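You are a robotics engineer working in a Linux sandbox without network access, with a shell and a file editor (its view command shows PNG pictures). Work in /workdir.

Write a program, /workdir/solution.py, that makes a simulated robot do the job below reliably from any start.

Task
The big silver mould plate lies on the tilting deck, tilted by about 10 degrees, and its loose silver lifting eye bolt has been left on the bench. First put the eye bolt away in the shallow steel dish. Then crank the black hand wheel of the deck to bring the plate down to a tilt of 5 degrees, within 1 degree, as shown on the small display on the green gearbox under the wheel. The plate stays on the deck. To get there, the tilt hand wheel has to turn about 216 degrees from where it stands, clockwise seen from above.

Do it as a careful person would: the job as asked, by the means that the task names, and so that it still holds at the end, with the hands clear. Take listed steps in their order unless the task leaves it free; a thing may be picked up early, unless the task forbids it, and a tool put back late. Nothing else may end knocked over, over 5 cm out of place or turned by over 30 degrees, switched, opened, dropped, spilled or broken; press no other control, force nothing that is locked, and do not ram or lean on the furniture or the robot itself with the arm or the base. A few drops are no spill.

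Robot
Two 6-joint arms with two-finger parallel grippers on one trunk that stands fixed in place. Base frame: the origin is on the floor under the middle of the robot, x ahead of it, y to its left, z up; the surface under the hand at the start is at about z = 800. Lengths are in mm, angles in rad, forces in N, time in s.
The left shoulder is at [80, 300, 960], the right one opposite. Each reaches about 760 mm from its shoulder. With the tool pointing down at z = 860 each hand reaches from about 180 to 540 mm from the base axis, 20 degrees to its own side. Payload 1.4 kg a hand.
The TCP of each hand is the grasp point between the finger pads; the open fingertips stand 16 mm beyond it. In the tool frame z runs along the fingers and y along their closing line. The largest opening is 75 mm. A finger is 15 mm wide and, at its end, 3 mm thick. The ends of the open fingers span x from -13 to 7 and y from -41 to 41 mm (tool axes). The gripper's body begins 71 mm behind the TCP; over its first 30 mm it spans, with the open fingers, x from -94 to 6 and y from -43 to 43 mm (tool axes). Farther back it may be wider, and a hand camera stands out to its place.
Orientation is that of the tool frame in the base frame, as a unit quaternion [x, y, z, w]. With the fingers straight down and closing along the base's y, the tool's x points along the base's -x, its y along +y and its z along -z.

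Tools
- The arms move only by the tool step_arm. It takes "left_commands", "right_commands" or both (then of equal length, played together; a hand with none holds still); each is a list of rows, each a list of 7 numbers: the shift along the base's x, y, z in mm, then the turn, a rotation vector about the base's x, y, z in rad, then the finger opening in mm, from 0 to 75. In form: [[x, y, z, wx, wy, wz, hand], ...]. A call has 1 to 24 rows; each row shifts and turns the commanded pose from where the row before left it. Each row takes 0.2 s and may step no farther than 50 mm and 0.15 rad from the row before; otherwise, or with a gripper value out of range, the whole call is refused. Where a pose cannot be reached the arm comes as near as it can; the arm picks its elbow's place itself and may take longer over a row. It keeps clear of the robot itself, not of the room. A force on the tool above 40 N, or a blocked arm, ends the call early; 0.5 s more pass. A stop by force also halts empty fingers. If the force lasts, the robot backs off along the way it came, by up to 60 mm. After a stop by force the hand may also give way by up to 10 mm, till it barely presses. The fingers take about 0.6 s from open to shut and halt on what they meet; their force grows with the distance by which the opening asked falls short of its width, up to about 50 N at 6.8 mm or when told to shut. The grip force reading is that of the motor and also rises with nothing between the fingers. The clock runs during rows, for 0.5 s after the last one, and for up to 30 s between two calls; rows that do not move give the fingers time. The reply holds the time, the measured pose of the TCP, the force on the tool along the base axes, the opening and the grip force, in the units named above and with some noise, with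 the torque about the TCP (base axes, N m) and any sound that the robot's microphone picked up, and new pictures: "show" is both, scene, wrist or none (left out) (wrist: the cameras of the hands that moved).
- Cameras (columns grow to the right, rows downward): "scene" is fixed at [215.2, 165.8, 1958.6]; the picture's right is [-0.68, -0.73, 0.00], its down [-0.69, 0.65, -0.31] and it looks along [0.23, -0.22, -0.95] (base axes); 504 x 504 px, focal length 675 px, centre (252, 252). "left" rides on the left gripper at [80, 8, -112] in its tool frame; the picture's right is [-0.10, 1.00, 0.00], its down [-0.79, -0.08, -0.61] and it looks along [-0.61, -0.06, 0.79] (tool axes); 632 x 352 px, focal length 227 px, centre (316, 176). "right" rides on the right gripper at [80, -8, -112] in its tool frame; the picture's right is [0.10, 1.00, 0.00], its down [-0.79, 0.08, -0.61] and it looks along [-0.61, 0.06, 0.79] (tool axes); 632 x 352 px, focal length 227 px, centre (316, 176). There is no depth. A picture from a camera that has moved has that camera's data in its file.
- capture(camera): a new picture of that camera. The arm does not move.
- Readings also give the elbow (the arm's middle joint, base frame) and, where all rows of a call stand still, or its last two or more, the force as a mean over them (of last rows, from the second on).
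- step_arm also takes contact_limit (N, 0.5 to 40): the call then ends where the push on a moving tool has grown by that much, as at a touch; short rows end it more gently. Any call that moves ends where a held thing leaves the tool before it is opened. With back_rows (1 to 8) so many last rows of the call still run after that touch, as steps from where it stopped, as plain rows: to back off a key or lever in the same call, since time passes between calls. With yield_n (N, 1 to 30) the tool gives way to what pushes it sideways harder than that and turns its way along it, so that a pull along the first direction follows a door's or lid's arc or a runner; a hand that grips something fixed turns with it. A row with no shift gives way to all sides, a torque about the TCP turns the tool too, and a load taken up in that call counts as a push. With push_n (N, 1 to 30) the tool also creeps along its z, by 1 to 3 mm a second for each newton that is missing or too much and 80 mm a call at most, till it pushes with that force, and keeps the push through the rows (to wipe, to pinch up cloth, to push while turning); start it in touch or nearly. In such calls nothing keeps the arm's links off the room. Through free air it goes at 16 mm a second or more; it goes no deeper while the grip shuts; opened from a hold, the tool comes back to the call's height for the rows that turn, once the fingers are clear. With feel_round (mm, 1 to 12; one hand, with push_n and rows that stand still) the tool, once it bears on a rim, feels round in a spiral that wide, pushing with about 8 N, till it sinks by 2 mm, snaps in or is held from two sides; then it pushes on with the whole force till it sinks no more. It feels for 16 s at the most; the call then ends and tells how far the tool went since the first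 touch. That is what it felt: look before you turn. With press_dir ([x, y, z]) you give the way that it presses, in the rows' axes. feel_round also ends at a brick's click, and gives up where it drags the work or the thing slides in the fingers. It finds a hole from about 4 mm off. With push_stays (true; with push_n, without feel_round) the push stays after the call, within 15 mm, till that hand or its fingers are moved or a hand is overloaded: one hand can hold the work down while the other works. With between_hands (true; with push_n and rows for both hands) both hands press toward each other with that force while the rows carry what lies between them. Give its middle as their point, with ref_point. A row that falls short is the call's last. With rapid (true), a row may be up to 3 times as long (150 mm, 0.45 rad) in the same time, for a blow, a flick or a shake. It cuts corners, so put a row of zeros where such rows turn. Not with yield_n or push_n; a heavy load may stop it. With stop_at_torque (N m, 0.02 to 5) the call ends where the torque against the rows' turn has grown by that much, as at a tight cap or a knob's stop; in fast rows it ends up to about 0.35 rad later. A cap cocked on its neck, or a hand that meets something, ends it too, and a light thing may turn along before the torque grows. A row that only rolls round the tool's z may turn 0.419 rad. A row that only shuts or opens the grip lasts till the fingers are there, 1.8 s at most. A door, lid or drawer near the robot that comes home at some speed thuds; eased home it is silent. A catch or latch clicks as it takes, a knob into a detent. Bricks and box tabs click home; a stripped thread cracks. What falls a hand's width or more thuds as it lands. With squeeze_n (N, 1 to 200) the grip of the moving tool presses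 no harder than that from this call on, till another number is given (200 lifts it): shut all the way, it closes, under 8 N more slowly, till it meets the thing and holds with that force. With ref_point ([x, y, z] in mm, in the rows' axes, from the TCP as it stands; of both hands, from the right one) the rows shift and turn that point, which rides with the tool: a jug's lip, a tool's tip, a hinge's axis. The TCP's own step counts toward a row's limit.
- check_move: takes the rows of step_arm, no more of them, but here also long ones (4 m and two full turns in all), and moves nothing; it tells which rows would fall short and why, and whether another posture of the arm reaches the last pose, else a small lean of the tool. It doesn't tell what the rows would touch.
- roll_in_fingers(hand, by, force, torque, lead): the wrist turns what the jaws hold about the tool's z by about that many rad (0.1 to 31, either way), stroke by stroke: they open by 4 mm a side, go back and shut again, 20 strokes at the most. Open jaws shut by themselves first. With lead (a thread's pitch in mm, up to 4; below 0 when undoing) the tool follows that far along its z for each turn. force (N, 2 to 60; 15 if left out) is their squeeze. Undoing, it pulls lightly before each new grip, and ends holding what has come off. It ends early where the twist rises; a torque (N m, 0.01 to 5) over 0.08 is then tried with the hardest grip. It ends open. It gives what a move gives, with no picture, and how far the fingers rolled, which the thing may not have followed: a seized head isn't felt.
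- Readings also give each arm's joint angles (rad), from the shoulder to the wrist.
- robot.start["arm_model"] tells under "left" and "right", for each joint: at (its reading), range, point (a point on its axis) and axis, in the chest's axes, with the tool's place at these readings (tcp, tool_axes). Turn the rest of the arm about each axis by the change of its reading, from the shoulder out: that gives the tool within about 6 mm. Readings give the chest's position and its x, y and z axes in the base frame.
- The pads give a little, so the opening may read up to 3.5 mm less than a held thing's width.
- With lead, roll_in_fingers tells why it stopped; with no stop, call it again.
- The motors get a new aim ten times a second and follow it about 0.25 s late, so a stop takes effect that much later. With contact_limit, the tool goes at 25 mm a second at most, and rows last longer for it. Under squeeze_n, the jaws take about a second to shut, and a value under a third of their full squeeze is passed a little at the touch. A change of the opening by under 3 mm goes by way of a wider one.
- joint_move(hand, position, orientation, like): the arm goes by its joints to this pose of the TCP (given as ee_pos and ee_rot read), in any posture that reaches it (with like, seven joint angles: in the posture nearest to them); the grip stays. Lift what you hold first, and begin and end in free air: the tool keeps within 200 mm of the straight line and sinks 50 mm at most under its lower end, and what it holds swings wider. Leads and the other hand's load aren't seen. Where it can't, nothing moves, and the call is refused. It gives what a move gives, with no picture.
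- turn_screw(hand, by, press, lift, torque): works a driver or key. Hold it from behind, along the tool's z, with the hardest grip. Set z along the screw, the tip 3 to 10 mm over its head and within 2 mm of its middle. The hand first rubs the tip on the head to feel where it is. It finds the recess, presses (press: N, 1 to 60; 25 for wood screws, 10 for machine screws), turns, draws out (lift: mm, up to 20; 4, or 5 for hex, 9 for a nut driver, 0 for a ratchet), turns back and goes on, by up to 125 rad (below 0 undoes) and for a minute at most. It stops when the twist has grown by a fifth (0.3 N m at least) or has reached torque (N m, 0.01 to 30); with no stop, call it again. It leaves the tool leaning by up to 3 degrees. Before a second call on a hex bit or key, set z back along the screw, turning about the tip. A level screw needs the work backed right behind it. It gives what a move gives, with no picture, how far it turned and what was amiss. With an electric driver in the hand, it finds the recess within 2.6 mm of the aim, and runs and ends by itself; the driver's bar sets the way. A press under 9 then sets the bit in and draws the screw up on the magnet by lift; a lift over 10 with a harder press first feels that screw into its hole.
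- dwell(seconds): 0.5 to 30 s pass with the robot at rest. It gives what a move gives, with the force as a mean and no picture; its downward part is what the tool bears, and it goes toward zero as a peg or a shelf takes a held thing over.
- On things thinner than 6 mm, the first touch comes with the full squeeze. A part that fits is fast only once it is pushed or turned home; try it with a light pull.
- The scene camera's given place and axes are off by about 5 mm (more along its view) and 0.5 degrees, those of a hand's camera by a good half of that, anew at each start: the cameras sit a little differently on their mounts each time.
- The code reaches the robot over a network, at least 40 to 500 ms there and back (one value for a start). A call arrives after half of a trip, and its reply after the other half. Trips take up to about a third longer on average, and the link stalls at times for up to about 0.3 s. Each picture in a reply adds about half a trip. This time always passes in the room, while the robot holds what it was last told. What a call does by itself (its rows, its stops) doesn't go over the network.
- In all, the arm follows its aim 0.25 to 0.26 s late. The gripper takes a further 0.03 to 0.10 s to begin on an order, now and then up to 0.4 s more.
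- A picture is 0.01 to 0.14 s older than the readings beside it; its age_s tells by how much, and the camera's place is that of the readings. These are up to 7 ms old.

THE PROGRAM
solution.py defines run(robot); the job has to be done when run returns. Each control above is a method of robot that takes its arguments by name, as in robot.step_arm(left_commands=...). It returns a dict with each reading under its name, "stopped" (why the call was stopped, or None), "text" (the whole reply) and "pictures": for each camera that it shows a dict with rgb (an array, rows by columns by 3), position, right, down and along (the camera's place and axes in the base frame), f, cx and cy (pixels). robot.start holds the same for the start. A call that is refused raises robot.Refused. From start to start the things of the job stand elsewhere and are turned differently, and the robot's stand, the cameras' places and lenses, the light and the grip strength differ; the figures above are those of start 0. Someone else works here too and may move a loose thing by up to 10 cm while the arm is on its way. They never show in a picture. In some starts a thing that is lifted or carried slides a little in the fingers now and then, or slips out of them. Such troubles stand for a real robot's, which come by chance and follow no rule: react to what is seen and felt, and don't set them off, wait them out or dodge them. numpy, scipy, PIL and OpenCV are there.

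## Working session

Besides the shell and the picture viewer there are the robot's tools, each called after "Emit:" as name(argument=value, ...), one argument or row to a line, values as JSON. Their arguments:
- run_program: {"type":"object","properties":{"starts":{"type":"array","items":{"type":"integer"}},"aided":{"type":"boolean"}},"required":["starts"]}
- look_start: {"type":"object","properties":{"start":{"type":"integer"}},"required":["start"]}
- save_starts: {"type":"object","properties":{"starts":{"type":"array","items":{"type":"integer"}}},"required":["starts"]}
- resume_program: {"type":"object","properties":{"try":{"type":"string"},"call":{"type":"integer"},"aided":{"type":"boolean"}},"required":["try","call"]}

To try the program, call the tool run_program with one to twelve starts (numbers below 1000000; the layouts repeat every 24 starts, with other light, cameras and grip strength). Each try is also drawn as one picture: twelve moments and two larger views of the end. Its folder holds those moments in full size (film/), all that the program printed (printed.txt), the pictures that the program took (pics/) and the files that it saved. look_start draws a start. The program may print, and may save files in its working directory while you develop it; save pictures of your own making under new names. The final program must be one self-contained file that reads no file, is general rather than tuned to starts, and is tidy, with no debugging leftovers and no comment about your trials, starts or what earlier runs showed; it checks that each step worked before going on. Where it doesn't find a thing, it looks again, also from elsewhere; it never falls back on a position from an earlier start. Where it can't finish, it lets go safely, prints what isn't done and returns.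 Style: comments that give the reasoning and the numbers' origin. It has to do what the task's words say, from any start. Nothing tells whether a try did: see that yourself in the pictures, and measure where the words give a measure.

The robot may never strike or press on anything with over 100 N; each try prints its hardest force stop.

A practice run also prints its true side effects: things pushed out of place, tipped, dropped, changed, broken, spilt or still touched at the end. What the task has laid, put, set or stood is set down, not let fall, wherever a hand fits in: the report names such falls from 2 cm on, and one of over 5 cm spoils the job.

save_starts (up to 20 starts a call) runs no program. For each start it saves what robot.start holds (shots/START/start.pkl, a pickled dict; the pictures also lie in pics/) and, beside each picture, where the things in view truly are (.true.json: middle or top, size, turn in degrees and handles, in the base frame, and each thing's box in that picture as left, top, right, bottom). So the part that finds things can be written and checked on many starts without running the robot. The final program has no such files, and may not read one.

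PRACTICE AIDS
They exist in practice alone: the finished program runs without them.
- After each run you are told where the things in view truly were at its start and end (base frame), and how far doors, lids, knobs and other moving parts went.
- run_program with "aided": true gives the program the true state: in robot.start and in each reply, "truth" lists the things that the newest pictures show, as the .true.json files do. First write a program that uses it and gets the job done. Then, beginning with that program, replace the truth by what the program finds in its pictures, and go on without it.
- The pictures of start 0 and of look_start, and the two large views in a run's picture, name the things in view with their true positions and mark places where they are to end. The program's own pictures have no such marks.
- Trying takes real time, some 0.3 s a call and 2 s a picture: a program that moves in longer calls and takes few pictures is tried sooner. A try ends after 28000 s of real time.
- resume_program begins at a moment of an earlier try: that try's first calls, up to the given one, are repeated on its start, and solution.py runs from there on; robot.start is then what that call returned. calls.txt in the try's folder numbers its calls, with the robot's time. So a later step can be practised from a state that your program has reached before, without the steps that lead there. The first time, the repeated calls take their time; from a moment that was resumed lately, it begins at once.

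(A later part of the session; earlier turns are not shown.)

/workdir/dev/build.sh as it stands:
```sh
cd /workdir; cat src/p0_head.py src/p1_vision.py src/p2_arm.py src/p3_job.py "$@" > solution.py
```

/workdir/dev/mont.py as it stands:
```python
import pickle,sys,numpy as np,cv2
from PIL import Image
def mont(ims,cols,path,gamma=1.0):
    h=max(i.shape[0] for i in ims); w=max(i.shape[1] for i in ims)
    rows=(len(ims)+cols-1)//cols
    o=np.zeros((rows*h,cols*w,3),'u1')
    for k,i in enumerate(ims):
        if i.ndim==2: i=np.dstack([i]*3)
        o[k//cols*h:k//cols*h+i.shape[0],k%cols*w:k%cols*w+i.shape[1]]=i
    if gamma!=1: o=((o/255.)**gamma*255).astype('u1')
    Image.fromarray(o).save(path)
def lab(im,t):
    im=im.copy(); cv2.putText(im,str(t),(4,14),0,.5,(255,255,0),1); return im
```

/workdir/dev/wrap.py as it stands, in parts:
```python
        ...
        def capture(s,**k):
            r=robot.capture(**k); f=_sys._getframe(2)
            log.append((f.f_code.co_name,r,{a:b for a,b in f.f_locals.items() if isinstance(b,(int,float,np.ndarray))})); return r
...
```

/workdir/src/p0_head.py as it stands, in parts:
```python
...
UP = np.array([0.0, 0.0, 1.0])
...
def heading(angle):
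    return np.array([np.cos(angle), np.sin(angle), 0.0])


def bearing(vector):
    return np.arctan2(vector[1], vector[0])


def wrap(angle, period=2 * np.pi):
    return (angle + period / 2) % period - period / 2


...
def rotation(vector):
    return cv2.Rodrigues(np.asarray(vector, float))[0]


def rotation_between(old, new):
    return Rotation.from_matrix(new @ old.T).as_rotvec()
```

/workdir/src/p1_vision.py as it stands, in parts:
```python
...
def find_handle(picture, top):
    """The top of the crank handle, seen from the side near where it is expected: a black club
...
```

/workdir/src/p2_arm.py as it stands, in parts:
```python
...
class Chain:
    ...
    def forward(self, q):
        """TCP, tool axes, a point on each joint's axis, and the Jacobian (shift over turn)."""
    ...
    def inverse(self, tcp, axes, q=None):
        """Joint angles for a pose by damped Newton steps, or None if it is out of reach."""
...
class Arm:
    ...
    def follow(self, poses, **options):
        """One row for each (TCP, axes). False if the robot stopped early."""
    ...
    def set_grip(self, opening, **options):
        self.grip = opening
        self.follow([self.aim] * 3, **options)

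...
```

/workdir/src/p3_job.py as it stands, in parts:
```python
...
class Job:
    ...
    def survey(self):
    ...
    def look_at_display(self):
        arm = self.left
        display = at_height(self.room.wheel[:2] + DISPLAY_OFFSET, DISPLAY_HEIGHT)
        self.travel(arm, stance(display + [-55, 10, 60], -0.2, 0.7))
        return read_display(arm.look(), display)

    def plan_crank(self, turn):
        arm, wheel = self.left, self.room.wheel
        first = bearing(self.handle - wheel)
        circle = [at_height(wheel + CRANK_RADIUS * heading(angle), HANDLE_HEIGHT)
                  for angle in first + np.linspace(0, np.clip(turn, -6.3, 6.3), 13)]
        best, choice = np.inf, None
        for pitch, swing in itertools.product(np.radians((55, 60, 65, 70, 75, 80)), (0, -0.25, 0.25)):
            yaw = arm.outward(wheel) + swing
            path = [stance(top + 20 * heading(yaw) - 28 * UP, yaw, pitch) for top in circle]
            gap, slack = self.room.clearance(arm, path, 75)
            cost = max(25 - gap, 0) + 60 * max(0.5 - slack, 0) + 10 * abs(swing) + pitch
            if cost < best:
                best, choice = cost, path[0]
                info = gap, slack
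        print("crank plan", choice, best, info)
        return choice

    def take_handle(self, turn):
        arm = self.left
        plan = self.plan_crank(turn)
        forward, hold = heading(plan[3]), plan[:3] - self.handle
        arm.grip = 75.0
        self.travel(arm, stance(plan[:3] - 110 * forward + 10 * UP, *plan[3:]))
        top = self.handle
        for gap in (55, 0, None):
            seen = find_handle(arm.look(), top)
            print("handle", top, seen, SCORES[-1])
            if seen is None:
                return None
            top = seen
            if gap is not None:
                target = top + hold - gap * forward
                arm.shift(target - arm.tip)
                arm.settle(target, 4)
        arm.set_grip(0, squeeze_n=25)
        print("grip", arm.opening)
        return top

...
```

Emit:
run_program(
  starts=[3,4,5,6,18,22],
  aided=true,
)

```text
start 3: the program ran to its end; ended at 105 s after 62 calls; force stops 0; side effects: none; picture: runs/006_start3/film.png
truly, at the start (base frame, mm): eye bolt middle [273.0, 19.0, 804.0], turned 146.0 degrees; steel parts dish middle [573.0, -127.0, 821.0], turned 78.0 degrees; tilt hand wheel middle [546.0, 105.0, 1021.0], turned to 455.7 degrees (shut 0.0, open 2160.0)
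truly, at the end (base frame, mm): eye bolt middle [582.0, -116.0, 818.0], turned 69.0 degrees; steel parts dish middle [573.0, -127.0, 821.0], turned 78.0 degrees; tilt hand wheel middle [552.0, 122.0, 1021.0], turned to 227.8 degrees (shut 0.0, open 2160.0)
truly, parts that move: tilt hand wheel turns from 0 (shut) to 2160 (open) degrees: 455.7 at the start, 227.8 to 455.7 on the way, 227.8 at the end
scene [ 569. -132.  800.] (array([287.,   0., 805.]), np.float64(2.548180707911721)) [np.float32(0.58164734), np.float64(0.737450148319343)]
grasp [253.   22.9 800.    2.5   0.3] 3.7817475495854502
travel right via 0 gap 121 enough 25
pick 64.0 tip [255.3  20.3 865.3] (array([290.3, -13.7, 805. ]), np.float64(2.478367537831948)) 0.8612144314193627
   miss -7.5128665373076835 5.244213986230479 -4.000000000000005
pick 24.0 tip [256.7  12.  822.5] (array([293.7, -13. , 805. ]), np.float64(2.478367537831948)) 0.861809469799752
   miss -3.547934766590179 -3.079205746881319 0.0
pick 0 tip [262.6  12.1 806. ] (array([299.6, -15.9, 811. ]), np.float64(2.443460952792061)) 0.799153791277333
   miss -5.341697466625267 -2.3338971510705595 -2.0000000000000027
shut 6.3
travel right via 0 gap 30 enough 25
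place [ 577.7 -114.   808.8    1.1    0.5] tip [ 578.8 -113.9  873.4] dish [ 563. -129.  800.] 0.26736745 6.3
touch True [ 582.6 -112.8  824.4] [-4.5 -0.4  1.1]
travel right via 0 gap 56 enough 25
scene [ 567.5 -133.5  800. ] (array([ 570., -150.,  805.]), np.float64(1.2217304763960306)) [np.float32(0.5761961), np.float64(0.6743998809749052)]
travel left via 0 gap 46 enough 25
crank plan [ 560.7   45.4 1059.    -0.4    1. ] 16.582089922363977 (np.float64(9.377841166232903), np.float64(0.9030646418477422))
travel left via 1 gap 38 enough 25
handle [ 542.    53.5 1087. ] [ 562.3   53.7 1099.5] 0.9682827
handle [ 562.3   53.7 1099.5] [ 553.    54.8 1097.4] 0.9692205
handle [ 553.    54.8 1097.4] [ 552.1   52.9 1096. ] 0.9671644
grip 20.9
crank -100 lag 14.9 push 12.0 r 62.1 z 0.5 [14.  -6.9  0.8] [-1.2 -2.6 -1. ] 20.9
crank -119 lag 10.1 push 16.8 r 59.2 z -0.5 [ 17.4 -11.2   1.7] [-0.7 -1.6 -0.9] 21.4
crank -143 lag 4.4 push 19.6 r 59.8 z -1.2 [  5.1 -14.5   1. ] [-0.  -0.5 -0.1] 21.2
crank -175 lag -3.0 push 20.5 r 66.9 z -1.8 [ -3.9 -18.5   3.1] [0.9 1.  0.6] 21.2
crank -206 lag -2.7 push 20.1 r 77.4 z -2.5 [-14.5 -13.8   2.7] [ 2.3  2.7 -0.6] 22.1
crank -234 lag 0.1 push 19.8 r 78.6 z -2.9 [-15.4  -8.5   0.1] [2.2 2.  0.9] 22.0
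crank -257 lag 5.8 push 19.8 r 71.3 z -2.7 [-19.   -0.8   0.3] [1.8 2.1 0.8] 22.0
crank -279 lag 7.5 push 21.1 r 61.3 z -2.5 [-16.8   3.7   0.4] [ 1.1  1.6 -0.4] 21.8
crank -307 lag -6.4 push 23.5 r 54.1 z -1.6 [-15.6  10.1   0.1] [-0.3 -0.7 -1.8] 21.3
travel left via 1 gap 46 enough 25
travel left via 0 gap 57 enough 25
(array([ 537.,  113., 1028.]), array([ 575. ,  157.5, 1087. ])) [ 573.4  160.2 1087. ]

start 4: the program ran to its end; ended at 84 s after 72 calls; force stops 0; side effects: none; picture: runs/006_start4/film.png
truly, at the start (base frame, mm): eye bolt middle [329.0, -8.0, 804.0], turned 30.0 degrees; steel parts dish middle [396.0, -162.0, 821.0], turned -86.0 degrees; tilt hand wheel middle [546.0, 55.0, 1021.0], turned to 455.7 degrees (shut 0.0, open 2160.0); tilting deck middle [769.0, 530.0, 889.0], turned to 9.5 degrees (shut 0.0, open 45.0)
truly, at the end (base frame, mm): eye bolt middle [409.0, -156.0, 818.0], turned 18.0 degrees; steel parts dish middle [396.0, -162.0, 821.0], turned -86.0 degrees; tilt hand wheel middle [551.0, 73.0, 1021.0], turned to 233.0 degrees (shut 0.0, open 2160.0)
truly, parts that move: tilt hand wheel turns from 0 (shut) to 2160 (open) degrees: 455.7 at the start, 233 to 455.7 on the way, 233 at the end; tilting deck turns from 0 (shut) to 45 (open) degrees: 9.5 at the start, 9.5 to 9.5 on the way, 9.5 at the end
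2(0.5767993), np.float64(0.6290804414510406)]
grasp [352.5   5.5 800.    0.5   0.3] 1.3170461386091519
travel right via 0 gap 40 enough 25
pick 64.0 tip [350.3   4.2 867. ] (array([309.3, -23.8, 805. ]), np.float64(0.5934119456780721)) 0.8219843631768555
   miss -8.647941771937628 -0.2861429892405419 4.000000000000005
pick 24.0 tip [341.9  -3.1 820.2] (array([309.9, -22.1, 805. ]), np.float64(0.5934119456780721)) 0.8149322370753522
   miss 3.8461325122944694 2.142459032518115 0.0
pick 0 tip [346.3   4.6 804.1] (array([308.3, -25.4, 809.1]), np.float64(0.5934119456780721)) 0.7389633241320366
   miss -7.279214861213996 -3.6217968447628635 0.0
shut 6.1
travel right via 0 gap 27 enough 25
place [ 431.7 -146.1  806.7    0.4    0.3] tip [ 433.5 -146.4  873.9] dish [ 401. -162.  800.] 0.2881683 6.1
travel right via 0 gap 58 enough 25
place [ 421.3 -153.8  806.7    0.4    0.3] tip [ 422.9 -153.7  872.5] dish [ 398.  -166.5  800. ] 0.3669975 6.1
touch True [ 429.9 -150.3  816. ] [-1.4 -1.   1.6]
travel right via 0 gap 55 enough 25
scene [ 411.5 -156.   800. ] (array([ 399., -160.,  805.]), np.float64(0.3141592653589793)) [np.float32(0.5764171), np.float64(0.8519000631566681)]
travel left via 0 gap 46 enough 25
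crank plan [ 573.2    2.1 1059.    -0.4    1. ] 15.328254950843919 (np.float64(10.631676137752963), np.float64(0.6699736897181967))
travel left via 1 gap 38 enough 25
handle [ 555.    11.5 1087. ] [ 555.6   -0.8 1084.5] 0.9698706
handle [ 555.6   -0.8 1084.5] [ 551.9    1.8 1085.2] 0.97700936
handle [ 551.9    1.8 1085.2] [ 553.1    4.3 1085.9] 0.9724587
grip 21.4
crank -102 lag 14.4 push 12.0 r 60.0 z 0.0 [16.7 -6.8  2.2] [-2.2 -2.3 -0.4] 20.6
crank -117 lag 14.6 push 16.6 r 57.4 z -1.0 [13.3 -7.3 -1. ] [-1.6 -1.8 -0.5] 21.3
crank -141 lag 4.7 push 20.8 r 58.2 z -1.2 [  8.3 -14.1   0.6] [-0.8 -0.6 -0.4] 21.4
crank -171 lag -1.3 push 21.8 r 63.8 z -0.8 [ -2.9 -17.2   3. ] [-0.2  0.6  0.1] 21.6
crank -196 lag 3.5 push 21.6 r 71.1 z -0.7 [-14.9 -16.    1.4] [-0.2  2.3 -0.7] 22.0
crank -227 lag -2.6 push 22.0 r 75.0 z -0.8 [-16.9 -11.7   0.7] [0.9 1.8 1.3] 21.8
crank -253 lag 2.8 push 21.7 r 70.0 z -0.5 [-16.6  -4.2   0.9] [0.6 1.4 1.7] 21.8
crank -281 lag 0.4 push 22.2 r 63.0 z 0.5 [-12.4   1.5   0.5] [-0.1  0.2  1.6] 21.0
crank -309 lag -6.6 push 22.3 r 56.4 z 0.8 [-16.2  11.1  -0.3] [-1.5 -0.8 -0.8] 20.0
travel left via 1 gap 46 enough 25
travel left via 0 gap 57 enough 25
(array([ 551.5,   71. , 1028. ]), array([ 585.,  118., 1087.])) [ 590.1  116.9 1087. ]

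start 5: the program ran to its end; ended at 98 s after 91 calls; force stops 0; side effects: none; picture: runs/006_start5/film.png
truly, at the start (base frame, mm): eye bolt middle [266.0, 21.0, 804.0], turned -127.0 degrees; steel parts dish middle [438.0, -22.0, 821.0], turned -13.0 degrees; tilt hand wheel middle [546.0, 105.0, 1021.0], turned to 455.7 degrees (shut 0.0, open 2160.0)
truly, at the end (base frame, mm): eye bolt middle [444.0, -17.0, 818.0], turned -120.0 degrees; steel parts dish middle [438.0, -22.0, 821.0], turned -13.0 degrees; tilt hand wheel middle [541.0, 124.0, 1021.0], turned to 293.1 degrees (shut 0.0, open 2160.0)
truly, parts that move: tilt hand wheel turns from 0 (shut) to 2160 (open) degrees: 455.7 at the start, 293.1 to 455.7 on the way, 293.1 at the end
.  800.    1.5   0.5] 3.505394093878035
travel right via 0 gap 119 enough 25
pick 64.0 tip [171.6  19.4 864.5] (array([271.6,  63.4, 815.2]), np.float64(4.084070449666731)) 0.6758681462828066
   miss -53.375272981745 55.03914833662589 -31.999999999999943
grasp [247.5  30.2 800.    0.9   0.5] 3.223113811855555
travel right via 0 gap 107 enough 25
pick 64.0 tip [245.   30.8 865.3] (array([278. ,  57.8, 815.2]), np.float64(4.084070449666731)) 0.7437924626546116
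   miss -0.2403721737751824 10.827359002476467 5.088887490341627e-14
pick 24.0 tip [255.3  24.7 835. ] (array([277.3,  56.7, 815.2]), np.float64(4.084070449666731)) 0.6390779158229147
   miss 2.18018062956729 -1.0107541971103184 5.088887490341627e-14
pick 0 tip [254.   23.8 810.3] (array([277. ,  54.8, 815.3]), np.float64(4.049163864626845)) 0.41992038703818624
   miss 2.411452705701481 -0.9612584021407958 -1.9999999999999265
shut 6.4
travel right via 0 gap 35 enough 25
place [428.7 -39.9 813.5   0.6   0.5] tip [426.7 -40.7 877.6] dish [438.5 -12.  800. ] 0.47403654 6.4
travel right via 0 gap 47 enough 25
place [432.5 -22.4 813.5   1.1   0.5] tip [430.9 -23.  878.6] dish [440. -12. 800.] 0.49152538 6.4
touch True [438.1 -18.7 824.4] [-1.6 -1.1  1.4]
travel right via 0 gap 54 enough 25
scene [438.5 -33.  800. ] (array([457.,  -4., 805.]), np.float64(4.1887902047863905)) [np.float32(0.57665694), np.float64(0.8929411198630974)]
travel left via 0 gap 46 enough 25
crank plan [ 565.6   37.8 1059.    -0.4    1. ] 16.535203159617655 (np.float64(9.424727928979227), np.float64(0.8511924168037757))
travel left via 1 gap 38 enough 25
handle [ 547.    45.5 1087. ] [ 546.5   59.1 1083.9] 0.97278863
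handle [ 546.5   59.1 1083.9] [ 546.5   59.1 1085.3] 0.9737535
handle [ 546.5   59.1 1085.3] [ 546.5   59.1 1086. ] 0.97218597
grip 22.0
crank -102 lag 11.9 push 12.0 r 61.1 z -0.3 [14.6 -4.7  0.5] [-2.3 -1.4 -0.2] 21.2
crank -120 lag 11.0 push 15.8 r 57.4 z -1.7 [ 9.4 -6.4 -0.2] [-2.  -1.4 -0.2] 21.9
crank -143 lag 5.9 push 18.8 r 58.2 z -1.0 [ 12.3 -15.7   2.8] [-1.3 -0.4  0. ] 21.8
crank -172 lag -0.4 push 19.9 r 64.2 z -0.9 [ -2.2 -16.9   2.4] [-0.5  0.8  0. ] 21.5
crank -203 lag -2.6 push 19.8 r 75.6 z -0.2 [-12.4 -12.7   2.6] [ 1.4  2.2 -0.8] 20.9
left arm: stopped in row 5 (left hand): the held thing left the tool; the commanded pose is now the measured one
travel left via 0 gap 46 enough 25
travel left via 0 gap 57 enough 25
(array([ 541. ,  104.5, 1028. ]), array([ 516.5,  159. , 1087. ])) [ 485.7  128.4 1087. ]

start 6: the program ran to its end; ended at 71 s after 46 calls; force stops 0; side effects: eye bolt was let fall 5 cm into its place; picture: runs/006_start6/film.png
truly, at the start (base frame, mm): eye bolt middle [282.0, -63.0, 804.0], turned -4.0 degrees; steel parts dish middle [425.0, -65.0, 821.0], turned 95.0 degrees; tilt hand wheel middle [596.0, 55.0, 1021.0], turned to 455.7 degrees (shut 0.0, open 2160.0)
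truly, at the end (base frame, mm): eye bolt middle [407.0, -73.0, 818.0], turned 4.0 degrees; steel parts dish middle [425.0, -65.0, 821.0], turned 95.0 degrees; tilt hand wheel middle [585.0, 64.0, 1021.0], turned to 365.9 degrees (shut 0.0, open 2160.0)
truly, parts that move: tilt hand wheel turns from 0 (shut) to 2160 (open) degrees: 455.7 at the start, 365.9 to 455.7 on the way, 365.9 at the end
scene [434.  -64.5 800. ] (array([261., -61., 805.]), np.float64(6.213372137099813)) [np.float32(0.57365596), np.float64(0.7500861404942328)]
grasp [301.9 -63.9 800.   -0.1   0.3] 2.4354882208686988
travel right via 0 gap 60 enough 25
pick 64.0 tip [299.5 -64.6 865.7] (array([250.5, -27.6, 805. ]), np.float64(6.178465552059927)) 0.7221605201608603
   miss -11.599126013948592 31.67541542851109 -1.9999999999999265
grasp [291.2 -31.9 800.   -0.1   0.3] 2.6767490441797577
travel right via 0 gap 66 enough 25
pick 64.0 tip [291.3 -33.  864.6] (array([245.3, -29. , 805. ]), np.float64(6.178465552059927)) 0.7541335044439368
   miss -5.16612104001121 -0.8302217288389675 5.088887490341627e-14
pick 24.0 tip [285.4 -32.4 823. ] (array([245.4, -33.4, 805. ]), np.float64(6.178465552059927)) 0.6485368899248815
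   miss 1.3236526485366975 -5.175660426074413 5.088887490341627e-14
pick 0 tip [286.  -37.2 812.5] (array([236. , -35.2, 817.5]), np.float64(6.178465552059927)) 0.7275592148821691
   miss -8.935151694948996 -3.237379372646128 5.088887490341627e-14
shut 6.3
travel right via 0 gap 35 enough 25
right arm: stopped in row 8 (right hand): the held thing left the tool; the commanded pose is now the measured one
travel right via 0 gap 47 enough 25
scene [434.  -64.5 800. ] (array([388., -74., 805.]), np.float64(0.06981317007977318)) [np.float32(0.5609751), np.float64(0.8131569504827135)]
travel left via 0 gap 46 enough 25
crank plan [ 624.3   -1.1 1059.    -0.4    1.1] 17.047474891447294 (np.float64(9.08698912234902), np.float64(0.7158922073774554))
travel left via 1 gap 38 enough 25
handle [ 606.    6. 1087.] [ 593.9    7.4 1112.8] 0.9679295
handle [ 593.9    7.4 1112.8] [ 593.     5.5 1108.6] 0.971785
handle [ 593.     5.5 1108.6] [ 593.3    6.2 1105.1] 0.9673848
grip 21.9
crank -100 lag 14.0 push 12.0 r 63.3 z 1.3 [16.  -7.   1.2] [-2.2 -2.6 -0.7] 21.3
crank -120 lag 9.1 push 18.1 r 59.1 z -0.1 [11.5 -9.   0.3] [-1.5 -1.3 -0.9] 21.7
crank -145 lag 3.1 push 21.6 r 58.9 z -0.7 [ 11.3 -19.    3. ] [-0.7 -0.6 -0.2] 21.6
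crank -171 lag 3.1 push 22.3 r 62.2 z -1.9 [ -4.9 -19.6   0.3] [ 0.1 -0.1 -1.1] 21.7
left arm: stopped in row 6 (left hand): the arm was blocked (hand on something outside); the commanded pose is now the measured one
travel left via 0 gap 46 enough 25
travel left via 0 gap 59 enough 25
(array([ 599.5,   65.5, 1028. ]), array([ 540.5,   59.5, 1087. ])) [ 540.7   57.1 1087. ]

start 18: the program ran to its end; ended at 99 s after 64 calls; force stops 0; side effects: none; picture: runs/006_start18/film.png
truly, at the start (base frame, mm): eye bolt middle [382.0, -160.0, 804.0], turned 142.0 degrees; steel parts dish middle [547.0, -115.0, 821.0], turned -170.0 degrees; tilt hand wheel middle [546.0, 5.0, 1021.0], turned to 455.7 degrees (shut 0.0, open 2160.0); tilting deck middle [769.0, 480.0, 889.0], turned to 9.5 degrees (shut 0.0, open 45.0); mould plate middle [775.0, 484.0, 993.0], turned -90.0 degrees
truly, at the end (base frame, mm): eye bolt middle [554.0, -130.0, 818.0], turned -160.0 degrees; steel parts dish middle [547.0, -114.0, 821.0], turned -170.0 degrees; tilt hand wheel middle [552.0, 23.0, 1021.0], turned to 228.7 degrees (shut 0.0, open 2160.0)
truly, parts that move: tilt hand wheel turns from 0 (shut) to 2160 (open) degrees: 455.7 at the start, 228.7 to 455.7 on the way, 228.7 at the end; tilting deck turns from 0 (shut) to 45 (open) degrees: 9.5 at the start, 9.5 to 9.5 on the way, 9.5 at the end
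scene [ 548. -123.  800.] (array([ 404., -180.,  805.]), np.float64(2.478367537831948)) [np.float32(0.51119673), np.float64(0.663805095670923)]
grasp [ 371.7 -154.8  800.    -0.7    0.3] 8.441547365355202
travel right via 0 gap 85 enough 25
pick 64.0 tip [ 369.5 -154.6  864.5] (array([ 402.5, -178.6,  805. ]), np.float64(2.5132741228718345)) 0.7585803456587333
   miss 0.19559313060735922 0.019494539347111452 1.9999999999999774
pick 24.0 tip [ 369.1 -154.5  822. ] (array([ 402.1, -177.5,  805. ]), np.float64(2.5132741228718345)) 0.7052902275364815
   miss 0.7833783828998325 -0.7895224550278359 0.0
pick 0 tip [ 370.5 -153.9  802.7] (array([ 398.5, -175.9,  807.7]), np.float64(2.5132741228718345)) 0.597504658026635
   miss 5.416248607067042 1.340386812059583 0.0
shut 6.4
travel right via 0 gap 29 enough 25
place [ 539.5 -136.2  805.6    0.3    0.3] tip [ 536.1 -135.7  871.3] dish [ 551. -120.  800.] 0.465319 6.4
touch True [ 541.2 -135.5  816.4] [0.  0.8 2. ]
travel right via 0 gap 28 enough 10
scene [ 548. -123.  800.] (array([ 583., -128.,  805.]), np.float64(3.4557519189487724)) [np.float32(0.5220759), np.float64(0.8588610287105907)]
travel left via 0 gap 46 enough 25
crank plan [ 566.8  -58.5 1059.    -0.5    1. ] 16.237964785022736 (np.float64(9.80923276617386), np.float64(0.6672356338392302))
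travel left via 1 gap 36 enough 25
handle [ 549.5  -47.5 1087. ] [ 556.3  -59.6 1104.9] 0.9784439
handle [ 556.3  -59.6 1104.9] [ 554.7  -53.7 1101.1] 0.9771819
handle [ 554.7  -53.7 1101.1] [ 553.5  -49.6 1099.4] 0.9706695
grip 20.1
crank -101 lag 13.8 push 12.0 r 62.2 z 1.9 [20.5 -9.9  2. ] [-1.6 -2.5 -0.8] 20.2
crank -119 lag 11.7 push 16.8 r 60.5 z -0.1 [15.7 -9.1 -0.8] [-1.2 -1.9 -1.1] 20.4
crank -143 lag 4.9 push 21.1 r 58.6 z -1.0 [ 11.9 -17.    3.4] [-0.4 -1.1 -0.6] 21.1
crank -166 lag 5.2 push 22.3 r 60.7 z -1.4 [  0.1 -21.3   1.2] [ 0.  -0.7 -0.1] 21.5
crank -192 lag 3.5 push 23.0 r 68.6 z -2.1 [-12.7 -21.4   3.8] [ 1.7  0.5 -1.5] 22.0
crank -229 lag -9.5 push 23.4 r 81.0 z -2.9 [-18.4 -10.3   0.8] [3.2 2.  1.4] 21.0
crank -264 lag -6.5 push 22.5 r 74.9 z -2.2 [-19.   -2.8   0.3] [ 2.4 -0.7  2.7] 21.9
crank -291 lag 2.0 push 21.4 r 64.0 z -1.3 [-18.1   7.3  -1.6] [ 1.8 -0.2  0.2] 21.0
crank -305 lag -3.6 push 22.2 r 57.4 z -0.7 [-9.9  7.6 -0.1] [ 0.4 -1.  -1. ] 20.9
travel left via 1 gap 46 enough 25
travel left via 0 gap 55 enough 25
(array([ 545.,   11., 1028.]), array([ 583. ,   55.5, 1087. ])) [ 579.4   60.6 1087. ]

start 22: the program ran to its end; ended at 99 s after 79 calls; force stops 0; side effects: none; picture: runs/006_start22/film.png
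truly, at the start (base frame, mm): eye bolt middle [340.0, -45.0, 804.0], turned -140.0 degrees; steel parts dish middle [548.0, -304.0, 821.0], turned 81.0 degrees; tilt hand wheel middle [646.0, 5.0, 1021.0], turned to 455.7 degrees (shut 0.0, open 2160.0)
truly, at the end (base frame, mm): eye bolt middle [567.0, -299.0, 818.0], turned -158.0 degrees; steel parts dish middle [548.0, -304.0, 821.0], turned 81.0 degrees; tilt hand wheel middle [635.0, 12.0, 1021.0], turned to 377.0 degrees (shut 0.0, open 2160.0)
truly, parts that move: tilt hand wheel turns from 0 (shut) to 2160 (open) degrees: 455.7 at the start, 377 to 455.7 on the way, 377 at the end
scene [ 564.5 -304.5  800. ] (array([378., -25., 805.]), np.float64(3.839724354387525)) [np.float32(0.63754034), np.float64(0.5283996035069023)]
grasp [346.6 -51.4 800.    0.7   0.3] 0.782631492963773
travel right via 0 gap 164 enough 25
pick 64.0 tip [345.7 -53.6 864.9] (array([362.7, -23.6, 805. ]), np.float64(3.839724354387525)) 0.7836570745621415
   miss 8.693616176381209 -12.053943928898189 0.0
pick 24.0 tip [330.1 -50.4 821.8] (array([361.1, -24.4, 805. ]), np.float64(3.839724354387525)) 0.6354301770363076
   miss 0.540144411461675 0.009260379189272906 0.0
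pick 0 tip [329.8 -50.9 805.3] (array([353.8, -32.9, 810.3]), np.float64(3.8048177693476384)) 0.5321513713393499
   miss 11.00583535757681 0.5916818428948173 -1.9999999999999774
pick 0 tip [324.  -54.9 805.7] (array([351. , -31.9, 810.7]), np.float64(3.839724354387525)) 0.5030081355735583
   miss 5.532685012997205 -0.2637567301999497 2.0000000000000284
shut 6.3
travel right via 0 gap 30 enough 25
place [ 556.2 -307.9  808.5    0.4    0.3] tip [ 555.1 -308.4  874.8] dish [ 552.5 -301.5  800. ] 0.41785327 6.3
travel right via 0 gap 66 enough 25
place [ 544.2 -305.   808.5    0.4    0.3] tip [ 542.5 -305.4  869.6] dish [ 549.5 -301.5  800. ] 0.41511655 6.3
touch True [ 547.7 -305.3  816.7] [-1.4  0.   3.5]
travel right via 0 gap 52 enough 25
scene [ 570.5 -303.   800. ] (array([ 610., -292.,  805.]), np.float64(3.5255650890285457)) [np.float32(0.6224571), np.float64(0.6514527332238585)]
travel left via 0 gap 46 enough 25
crank plan [ 682.7  -50.3 1059.    -0.4    1.4] 20.802441437368064 (np.float64(5.5938219642273985), np.float64(0.5868925292551863))
travel left via 1 gap 38 enough 25
handle [ 664.5  -40.5 1087. ] [ 653.1  -50.8 1118.5] 0.921346
handle [ 653.1  -50.8 1118.5] [ 647.4  -52.5 1111.5] 0.95771146
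handle [ 647.4  -52.5 1111.5] [ 659.1  -56.9 1122. ] 0.7741214
grip 20.5
crank -109 lag 4.9 push 12.0 r 60.5 z 1.7 [16.3 -7.3  0.1] [-1.2 -1.1 -0.7] 20.5
crank -136 lag 1.3 push 16.1 r 56.1 z 0.2 [ 14.9 -13.7   1. ] [-0.7 -0.4  0.3] 21.1
crank -162 lag 3.8 push 16.6 r 58.1 z -0.9 [  6.5 -18.4   0.5] [-0.6 -0.8  0.9] 21.8
left arm: stopped in row 6 (left hand): the arm was blocked (hand on something outside); the commanded pose is now the measured one
travel left via 0 gap 46 enough 25
travel left via 0 gap 60 enough 25
(array([ 660.,   18., 1028.]), array([ 602. ,    0.5, 1087. ])) [ 602.6   -1.  1087. ]
```

```bash
cd /workdir; cat > dev/e3.py <<'E'

np.set_printoptions(precision=1,suppress=True,linewidth=170)
def now(r): return [t for t in r['truth'] if t['name']=='tilt hand wheel'][0]['now']
def run(robot):
    job=Job(robot); job.survey(); arm=job.left
    job.look_at_display()
    top=job.take_handle(np.radians(-216))
    K=np.array([80,80,80,20,10,10])*1000.
    axes=arm.axes; inside=axes.T@(top-22*UP-arm.tcp)*[1,0,1]
    a0=bearing(job.handle-job.room.wheel); centre=arm.tcp+axes@inside-60*heading(a0)
    angle=a0
    for sq,way,n in ((45,-1,4),(45,1,2),(25,-1,2),(25,1,2),(10,-1,2),(10,1,2),(45,-1,3)):
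        arm.set_grip(0,squeeze_n=sq); push=12
        for k in range(n):
            poses,q=[],arm.q
            for aim in angle+way*np.linspace(0,.4,5)[1:]:
                q=arm.chain.inverse(centre+60*heading(aim)-axes@inside,axes,q)
                lever=arm.chain.forward(q)[3][:3].T@heading(aim+way*np.pi/2)
                pose=arm.chain.forward(q+push*lever/K)[:2]
                last=poses[-1] if poses else arm.aim
                m=int(max(np.linalg.norm(pose[0]-last[0])/15,np.linalg.norm(rotation_between(last[1],pose[1]))/.07))+1
                poses+=[(last[0]+(pose[0]-last[0])*j/m,rotation(rotation_between(last[1],pose[1])*j/m)@last[1]) for j in range(1,m+1)]
            arm.follow(poses+[poses[-1]]*2)
            p=arm.tcp+arm.axes@inside-centre; angle=aim+wrap(bearing(p)-aim); lag=way*(aim-angle)*60
            r=robot.capture(camera='left'); h=find_handle(r['pictures']['left'],arm.tcp+arm.axes@inside+22*UP)
            t=heading(angle+way*np.pi/2)
            print(f'sq {sq} ang {np.degrees(angle):.0f} true {now(r)-540:.0f} push {push:.1f} lag {lag:.1f} r {np.hypot(*p[:2]):.0f} Ft {-arm.force@t:.1f} Fr {arm.force@heading(angle):.1f} tq',np.array(r['left_ft_torque'])*10,'open',arm.opening,r['left_grip_force'],'top in tool',None if h is None else arm.axes.T@(h-arm.tcp))
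            push=np.clip(push+.8*lag/(lever**2/K).sum(),0,25)
E
sh dev/build.sh dev/e3.py; python3 - <<'E'
import sys; sys.path.insert(0,'dev')
from mont import *
ims=[]
for s in (3,5,22):
    L=pickle.load(open(f'runs/006_start{s}/log.pkl','rb'))
    T=[r for t,r,_ in L if t=='take_handle']; C=[r for t,r,_ in L if t=='crank']
    ims+=[lab(T[-1]['pictures']['left']['rgb'],s),C[0]['pictures']['left']['rgb']]
mont(ims,2,'view/a.png',.7)
E
```

```text
(no output)
```

Emit:
run_program(
  starts=[3],
  aided=true,
)

```text
start 3: the program crashed; ended at 29 s after 15 calls; force stops 0; side effects: tilt crank is still touched; picture: runs/007_start3/film.png
truly, at the start (base frame, mm): eye bolt middle [273.0, 19.0, 804.0], turned 146.0 degrees; steel parts dish middle [573.0, -127.0, 821.0], turned 78.0 degrees; tilt hand wheel middle [546.0, 105.0, 1021.0], turned to 455.7 degrees (shut 0.0, open 2160.0)
truly, at the end (base frame, mm): eye bolt middle [273.0, 19.0, 804.0], turned 146.0 degrees; steel parts dish middle [573.0, -127.0, 821.0], turned 78.0 degrees; tilt hand wheel middle [546.0, 105.0, 1021.0], turned to 454.9 degrees (shut 0.0, open 2160.0)
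truly, parts that move: tilt hand wheel turns from 0 (shut) to 2160 (open) degrees: 455.7 at the start, 454.9 to 455.7 on the way, 454.9 at the end
travel left via 0 gap 46 enough 25
crank plan [ 560.7   45.4 1059.    -0.4    1. ] 16.582089922363977 (np.float64(9.377841166232903), np.float64(0.9030646418477422))
travel left via 1 gap 38 enough 25
handle [ 542.    53.5 1087. ] [ 562.4   53.9 1099.2] 0.96823597
handle [ 562.4   53.9 1099.2] [ 548.9   56.2 1097.1] 0.96317816
handle [ 548.9   56.2 1097.1] [ 551.3   53.5 1095.7] 0.9698602
grip 21.8
Traceback (most recent call last):
  File "solution.py", line 767, in run
    print(f'sq {sq} ang {np.degrees(angle):.0f} true {now(r)-540:.0f} push {push:.1f} lag {lag:.1f} r {np.hypot(*p[:2]):.0f} Ft {-arm.force@t:.1f} Fr {arm.force@heading(angle):.1f} tq',np.array(r['left_ft_torque'])*10,'open',arm.opening,r['left_grip_force'],'top in tool',None if h is None else arm.axes.T@(h-arm.tcp))
                                                                                                                                                                                                  ~^^^^^^^^^^^^^^^^^^
KeyError: 'left_ft_torque'
```

View /workdir/view/a.png

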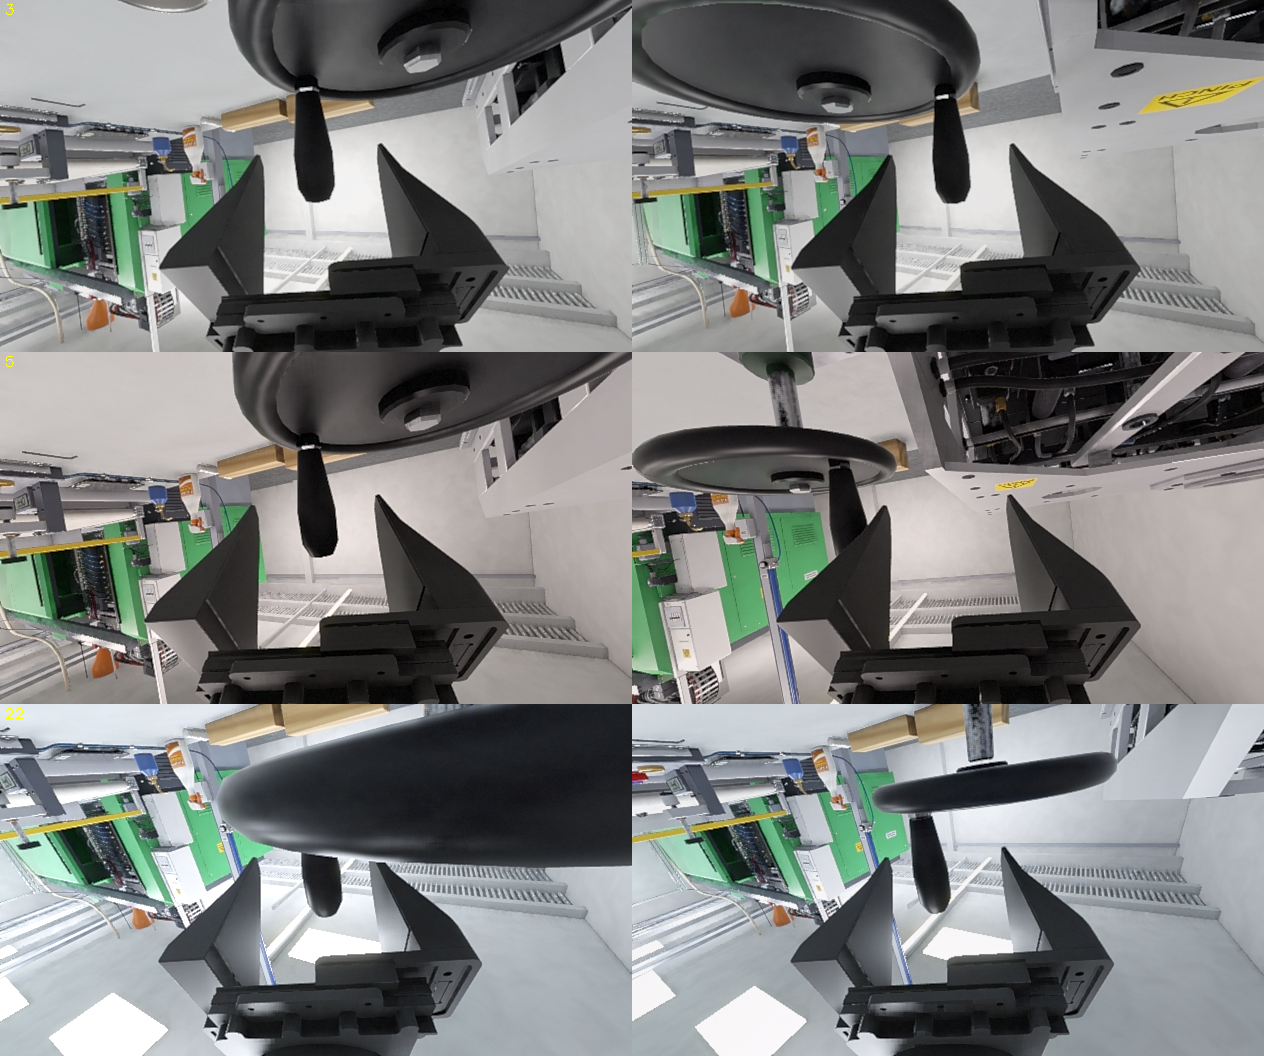

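```bash
cd /workdir; sed -i "s/ tq',np.array(r\['left_ft_torque'\])\*10,'open',arm.opening,r\['left_grip_force'\],/','open',arm.opening,/" dev/e3.py; sh dev/build.sh dev/e3.py
```

```text
(no output)
```

Emit:
run_program(
  starts=[3],
  aided=true,
)

```text
start 3: the program ran to its end; ended at 112 s after 53 calls; force stops 0; side effects: none; picture: runs/008_start3/film.png
truly, at the start (base frame, mm): eye bolt middle [273.0, 19.0, 804.0], turned 146.0 degrees; steel parts dish middle [573.0, -127.0, 821.0], turned 78.0 degrees; tilt hand wheel middle [546.0, 105.0, 1021.0], turned to 455.7 degrees (shut 0.0, open 2160.0)
truly, at the end (base frame, mm): eye bolt middle [273.0, 19.0, 804.0], turned 146.0 degrees; steel parts dish middle [573.0, -127.0, 821.0], turned 78.0 degrees; tilt hand wheel middle [537.0, 109.0, 1021.0], turned to 398.2 degrees (shut 0.0, open 2160.0)
truly, parts that move: tilt hand wheel turns from 0 (shut) to 2160 (open) degrees: 455.7 at the start, 398.2 to 455.7 on the way, 398.2 at the end
travel left via 0 gap 46 enough 25
crank plan [ 560.7   45.4 1059.    -0.4    1. ] 16.582089922363977 (np.float64(9.377841166232903), np.float64(0.9030646418477422))
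travel left via 1 gap 38 enough 25
handle [ 542.    53.5 1087. ] [ 556.7   56.9 1099.4] 0.9670228
handle [ 556.7   56.9 1099.4] [ 551.1   55.6 1097.3] 0.9709262
handle [ 551.1   55.6 1097.3] [ 550.3   53.7 1096.6] 0.9667072
grip 21.7
sq 45 ang -90 true -85 push 12.0 lag 18.4 r 63 Ft 11.7 Fr 2.3 open 21.4 top in tool [-12.    1.2 -14.3]
sq 45 ang -100 true -96 push 19.6 lag 13.5 r 63 Ft 19.1 Fr 3.2 open 21.2 top in tool [-11.3   1.4 -14.1]
sq 45 ang -115 true -109 push 25.0 lag 8.9 r 59 Ft 20.1 Fr 1.7 open 21.3 top in tool [-10.6   1.5 -13.9]
sq 45 ang -140 true -130 push 25.0 lag -2.2 r 60 Ft 16.5 Fr 1.8 open 21.3 top in tool [-12.5   1.9 -12.2]
sq 45 ang -133 true -130 push 12.0 lag 17.3 r 63 Ft 14.5 Fr 3.5 open 21.3 top in tool [-11.9   1.7 -13.1]
sq 45 ang -133 true -130 push 19.3 lag 23.8 r 60 Ft 22.0 Fr 6.2 open 21.3 top in tool [-11.6   1.8 -13.5]
sq 25 ang -141 true -132 push 12.0 lag 15.8 r 59 Ft 16.2 Fr 3.5 open 21.3 top in tool [-15.4   1.6  -9.1]
sq 25 ang -149 true -138 push 15.4 lag 16.1 r 58 Ft 19.3 Fr 4.1 open 21.6 top in tool [-14.8   1.7  -8.7]
sq 25 ang -141 true -138 push 12.0 lag 16.0 r 66 Ft 17.3 Fr 4.0 open 21.7 top in tool [-13.7   1.5 -10.4]
sq 25 ang -140 true -138 push 18.3 lag 23.1 r 64 Ft 21.5 Fr 8.2 open 21.7 top in tool [-13.4   1.6 -10.8]
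left arm: stopped in row 3 (left hand): the held thing left the tool; the commanded pose is now the measured one
sq 10 ang -213 true -142 push 12.0 lag -52.5 r 62 Ft 0.9 Fr -3.1 open 0.0 top in tool None
sq 10 ang -239 true -142 push 1.9 lag -3.2 r 64 Ft 3.2 Fr 2.4 open 0.0 top in tool None
sq 10 ang -166 true -142 push 12.0 lag -52.8 r 82 Ft -1.1 Fr -2.2 open 0.0 top in tool [-28.2   1.2   7.5]
sq 10 ang -160 true -142 push 4.2 lag 17.4 r 82 Ft 11.3 Fr 8.7 open 0.0 top in tool [-27.3   3.7   6.1]
sq 45 ang -233 true -142 push 12.0 lag -52.8 r 79 Ft -1.6 Fr -3.1 open 0.0 top in tool None
sq 45 ang -264 true -142 push 4.0 lag -8.9 r 68 Ft 2.7 Fr 0.9 open 0.0 top in tool None
sq 45 ang -291 true -142 push 1.7 lag -3.3 r 61 Ft 5.6 Fr -1.3 open 0.0 top in tool None
```

```bash
cd /workdir; sed -i 's/np.radians((55, 60, 65, 70, 75, 80))/np.radians((55, 60, 65, 70, 73))/; s/arm.set_grip(0, squeeze_n=25)/arm.set_grip(0)/' src/p3_job.py; cat > dev/e4.py <<'E'

np.set_printoptions(precision=1,suppress=True,linewidth=170)
def now(r): return [t for t in r['truth'] if t['name']=='tilt hand wheel'][0]['now']
def run(robot):
    job=Job(robot); job.survey(); arm=job.left
    job.look_at_display()
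    top=job.take_handle(np.radians(-216))
    K=np.array([80,80,80,20,10,10])*1000.
    axes=arm.axes; inside=axes.T@(top-22*UP-arm.tcp)*[1,0,1]
    a0=bearing(job.handle-job.room.wheel); centre=arm.tcp+axes@inside-60*heading(a0)
    angle=a0; way=-1; push=16
    for k in range(16):
        if angle<a0-np.radians(222): break
        poses,q=[],arm.q; qs=[]
        for aim in angle+way*np.linspace(0,.4,5)[1:]:
            q=arm.chain.inverse(centre+60*heading(aim)-axes@inside,axes,q)
            if q is None: print('no ik'); return
            lever=arm.chain.forward(q)[3][:3].T@heading(aim+way*np.pi/2)
            pose=arm.chain.forward(q+push*lever/K)[:2]
            last=poses[-1] if poses else arm.aim
            m=int(max(np.linalg.norm(pose[0]-last[0])/15,np.linalg.norm(rotation_between(last[1],pose[1]))/.07))+1
            poses+=[(last[0]+(pose[0]-last[0])*j/m,rotation(rotation_between(last[1],pose[1])*j/m)@last[1]) for j in range(1,m+1)]
        t0=arm.tcp.copy(); aim0=arm.aim
        ok=arm.follow(poses)
        if not ok: print('   rows',len(poses),'lead by row',np.array([np.linalg.norm(p[0]-arm.tcp) for p in poses]),'steps',np.array([np.linalg.norm(p[0]-aim0[0]) for p in poses]),'moved',np.linalg.norm(arm.tcp-t0).round(1))
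        p=arm.tcp+arm.axes@inside-centre; angle=aim+wrap(bearing(p)-aim); lag=way*(aim-angle)*60
        r=robot.capture(camera='scene')
        t=heading(angle+way*np.pi/2)
        print(f'ang {np.degrees(angle):.0f} true {now(r)-540:.0f} n {len(poses)} push {push:.1f} lag {lag:.1f} r {np.hypot(*p[:2]):.0f} Ft {-arm.force@t:.1f} Fr {arm.force@heading(angle):.1f} lead {np.linalg.norm(arm.aim[0]-arm.tcp):.0f} rot {np.degrees(np.linalg.norm(rotation_between(arm.axes,arm.aim[1]))):.0f} open',arm.opening)
        if ok: push=np.clip(push+.6*lag/(lever**2/K).sum(),0,26)
E
sh dev/build.sh dev/e4.py
```

```text
(no output)
```

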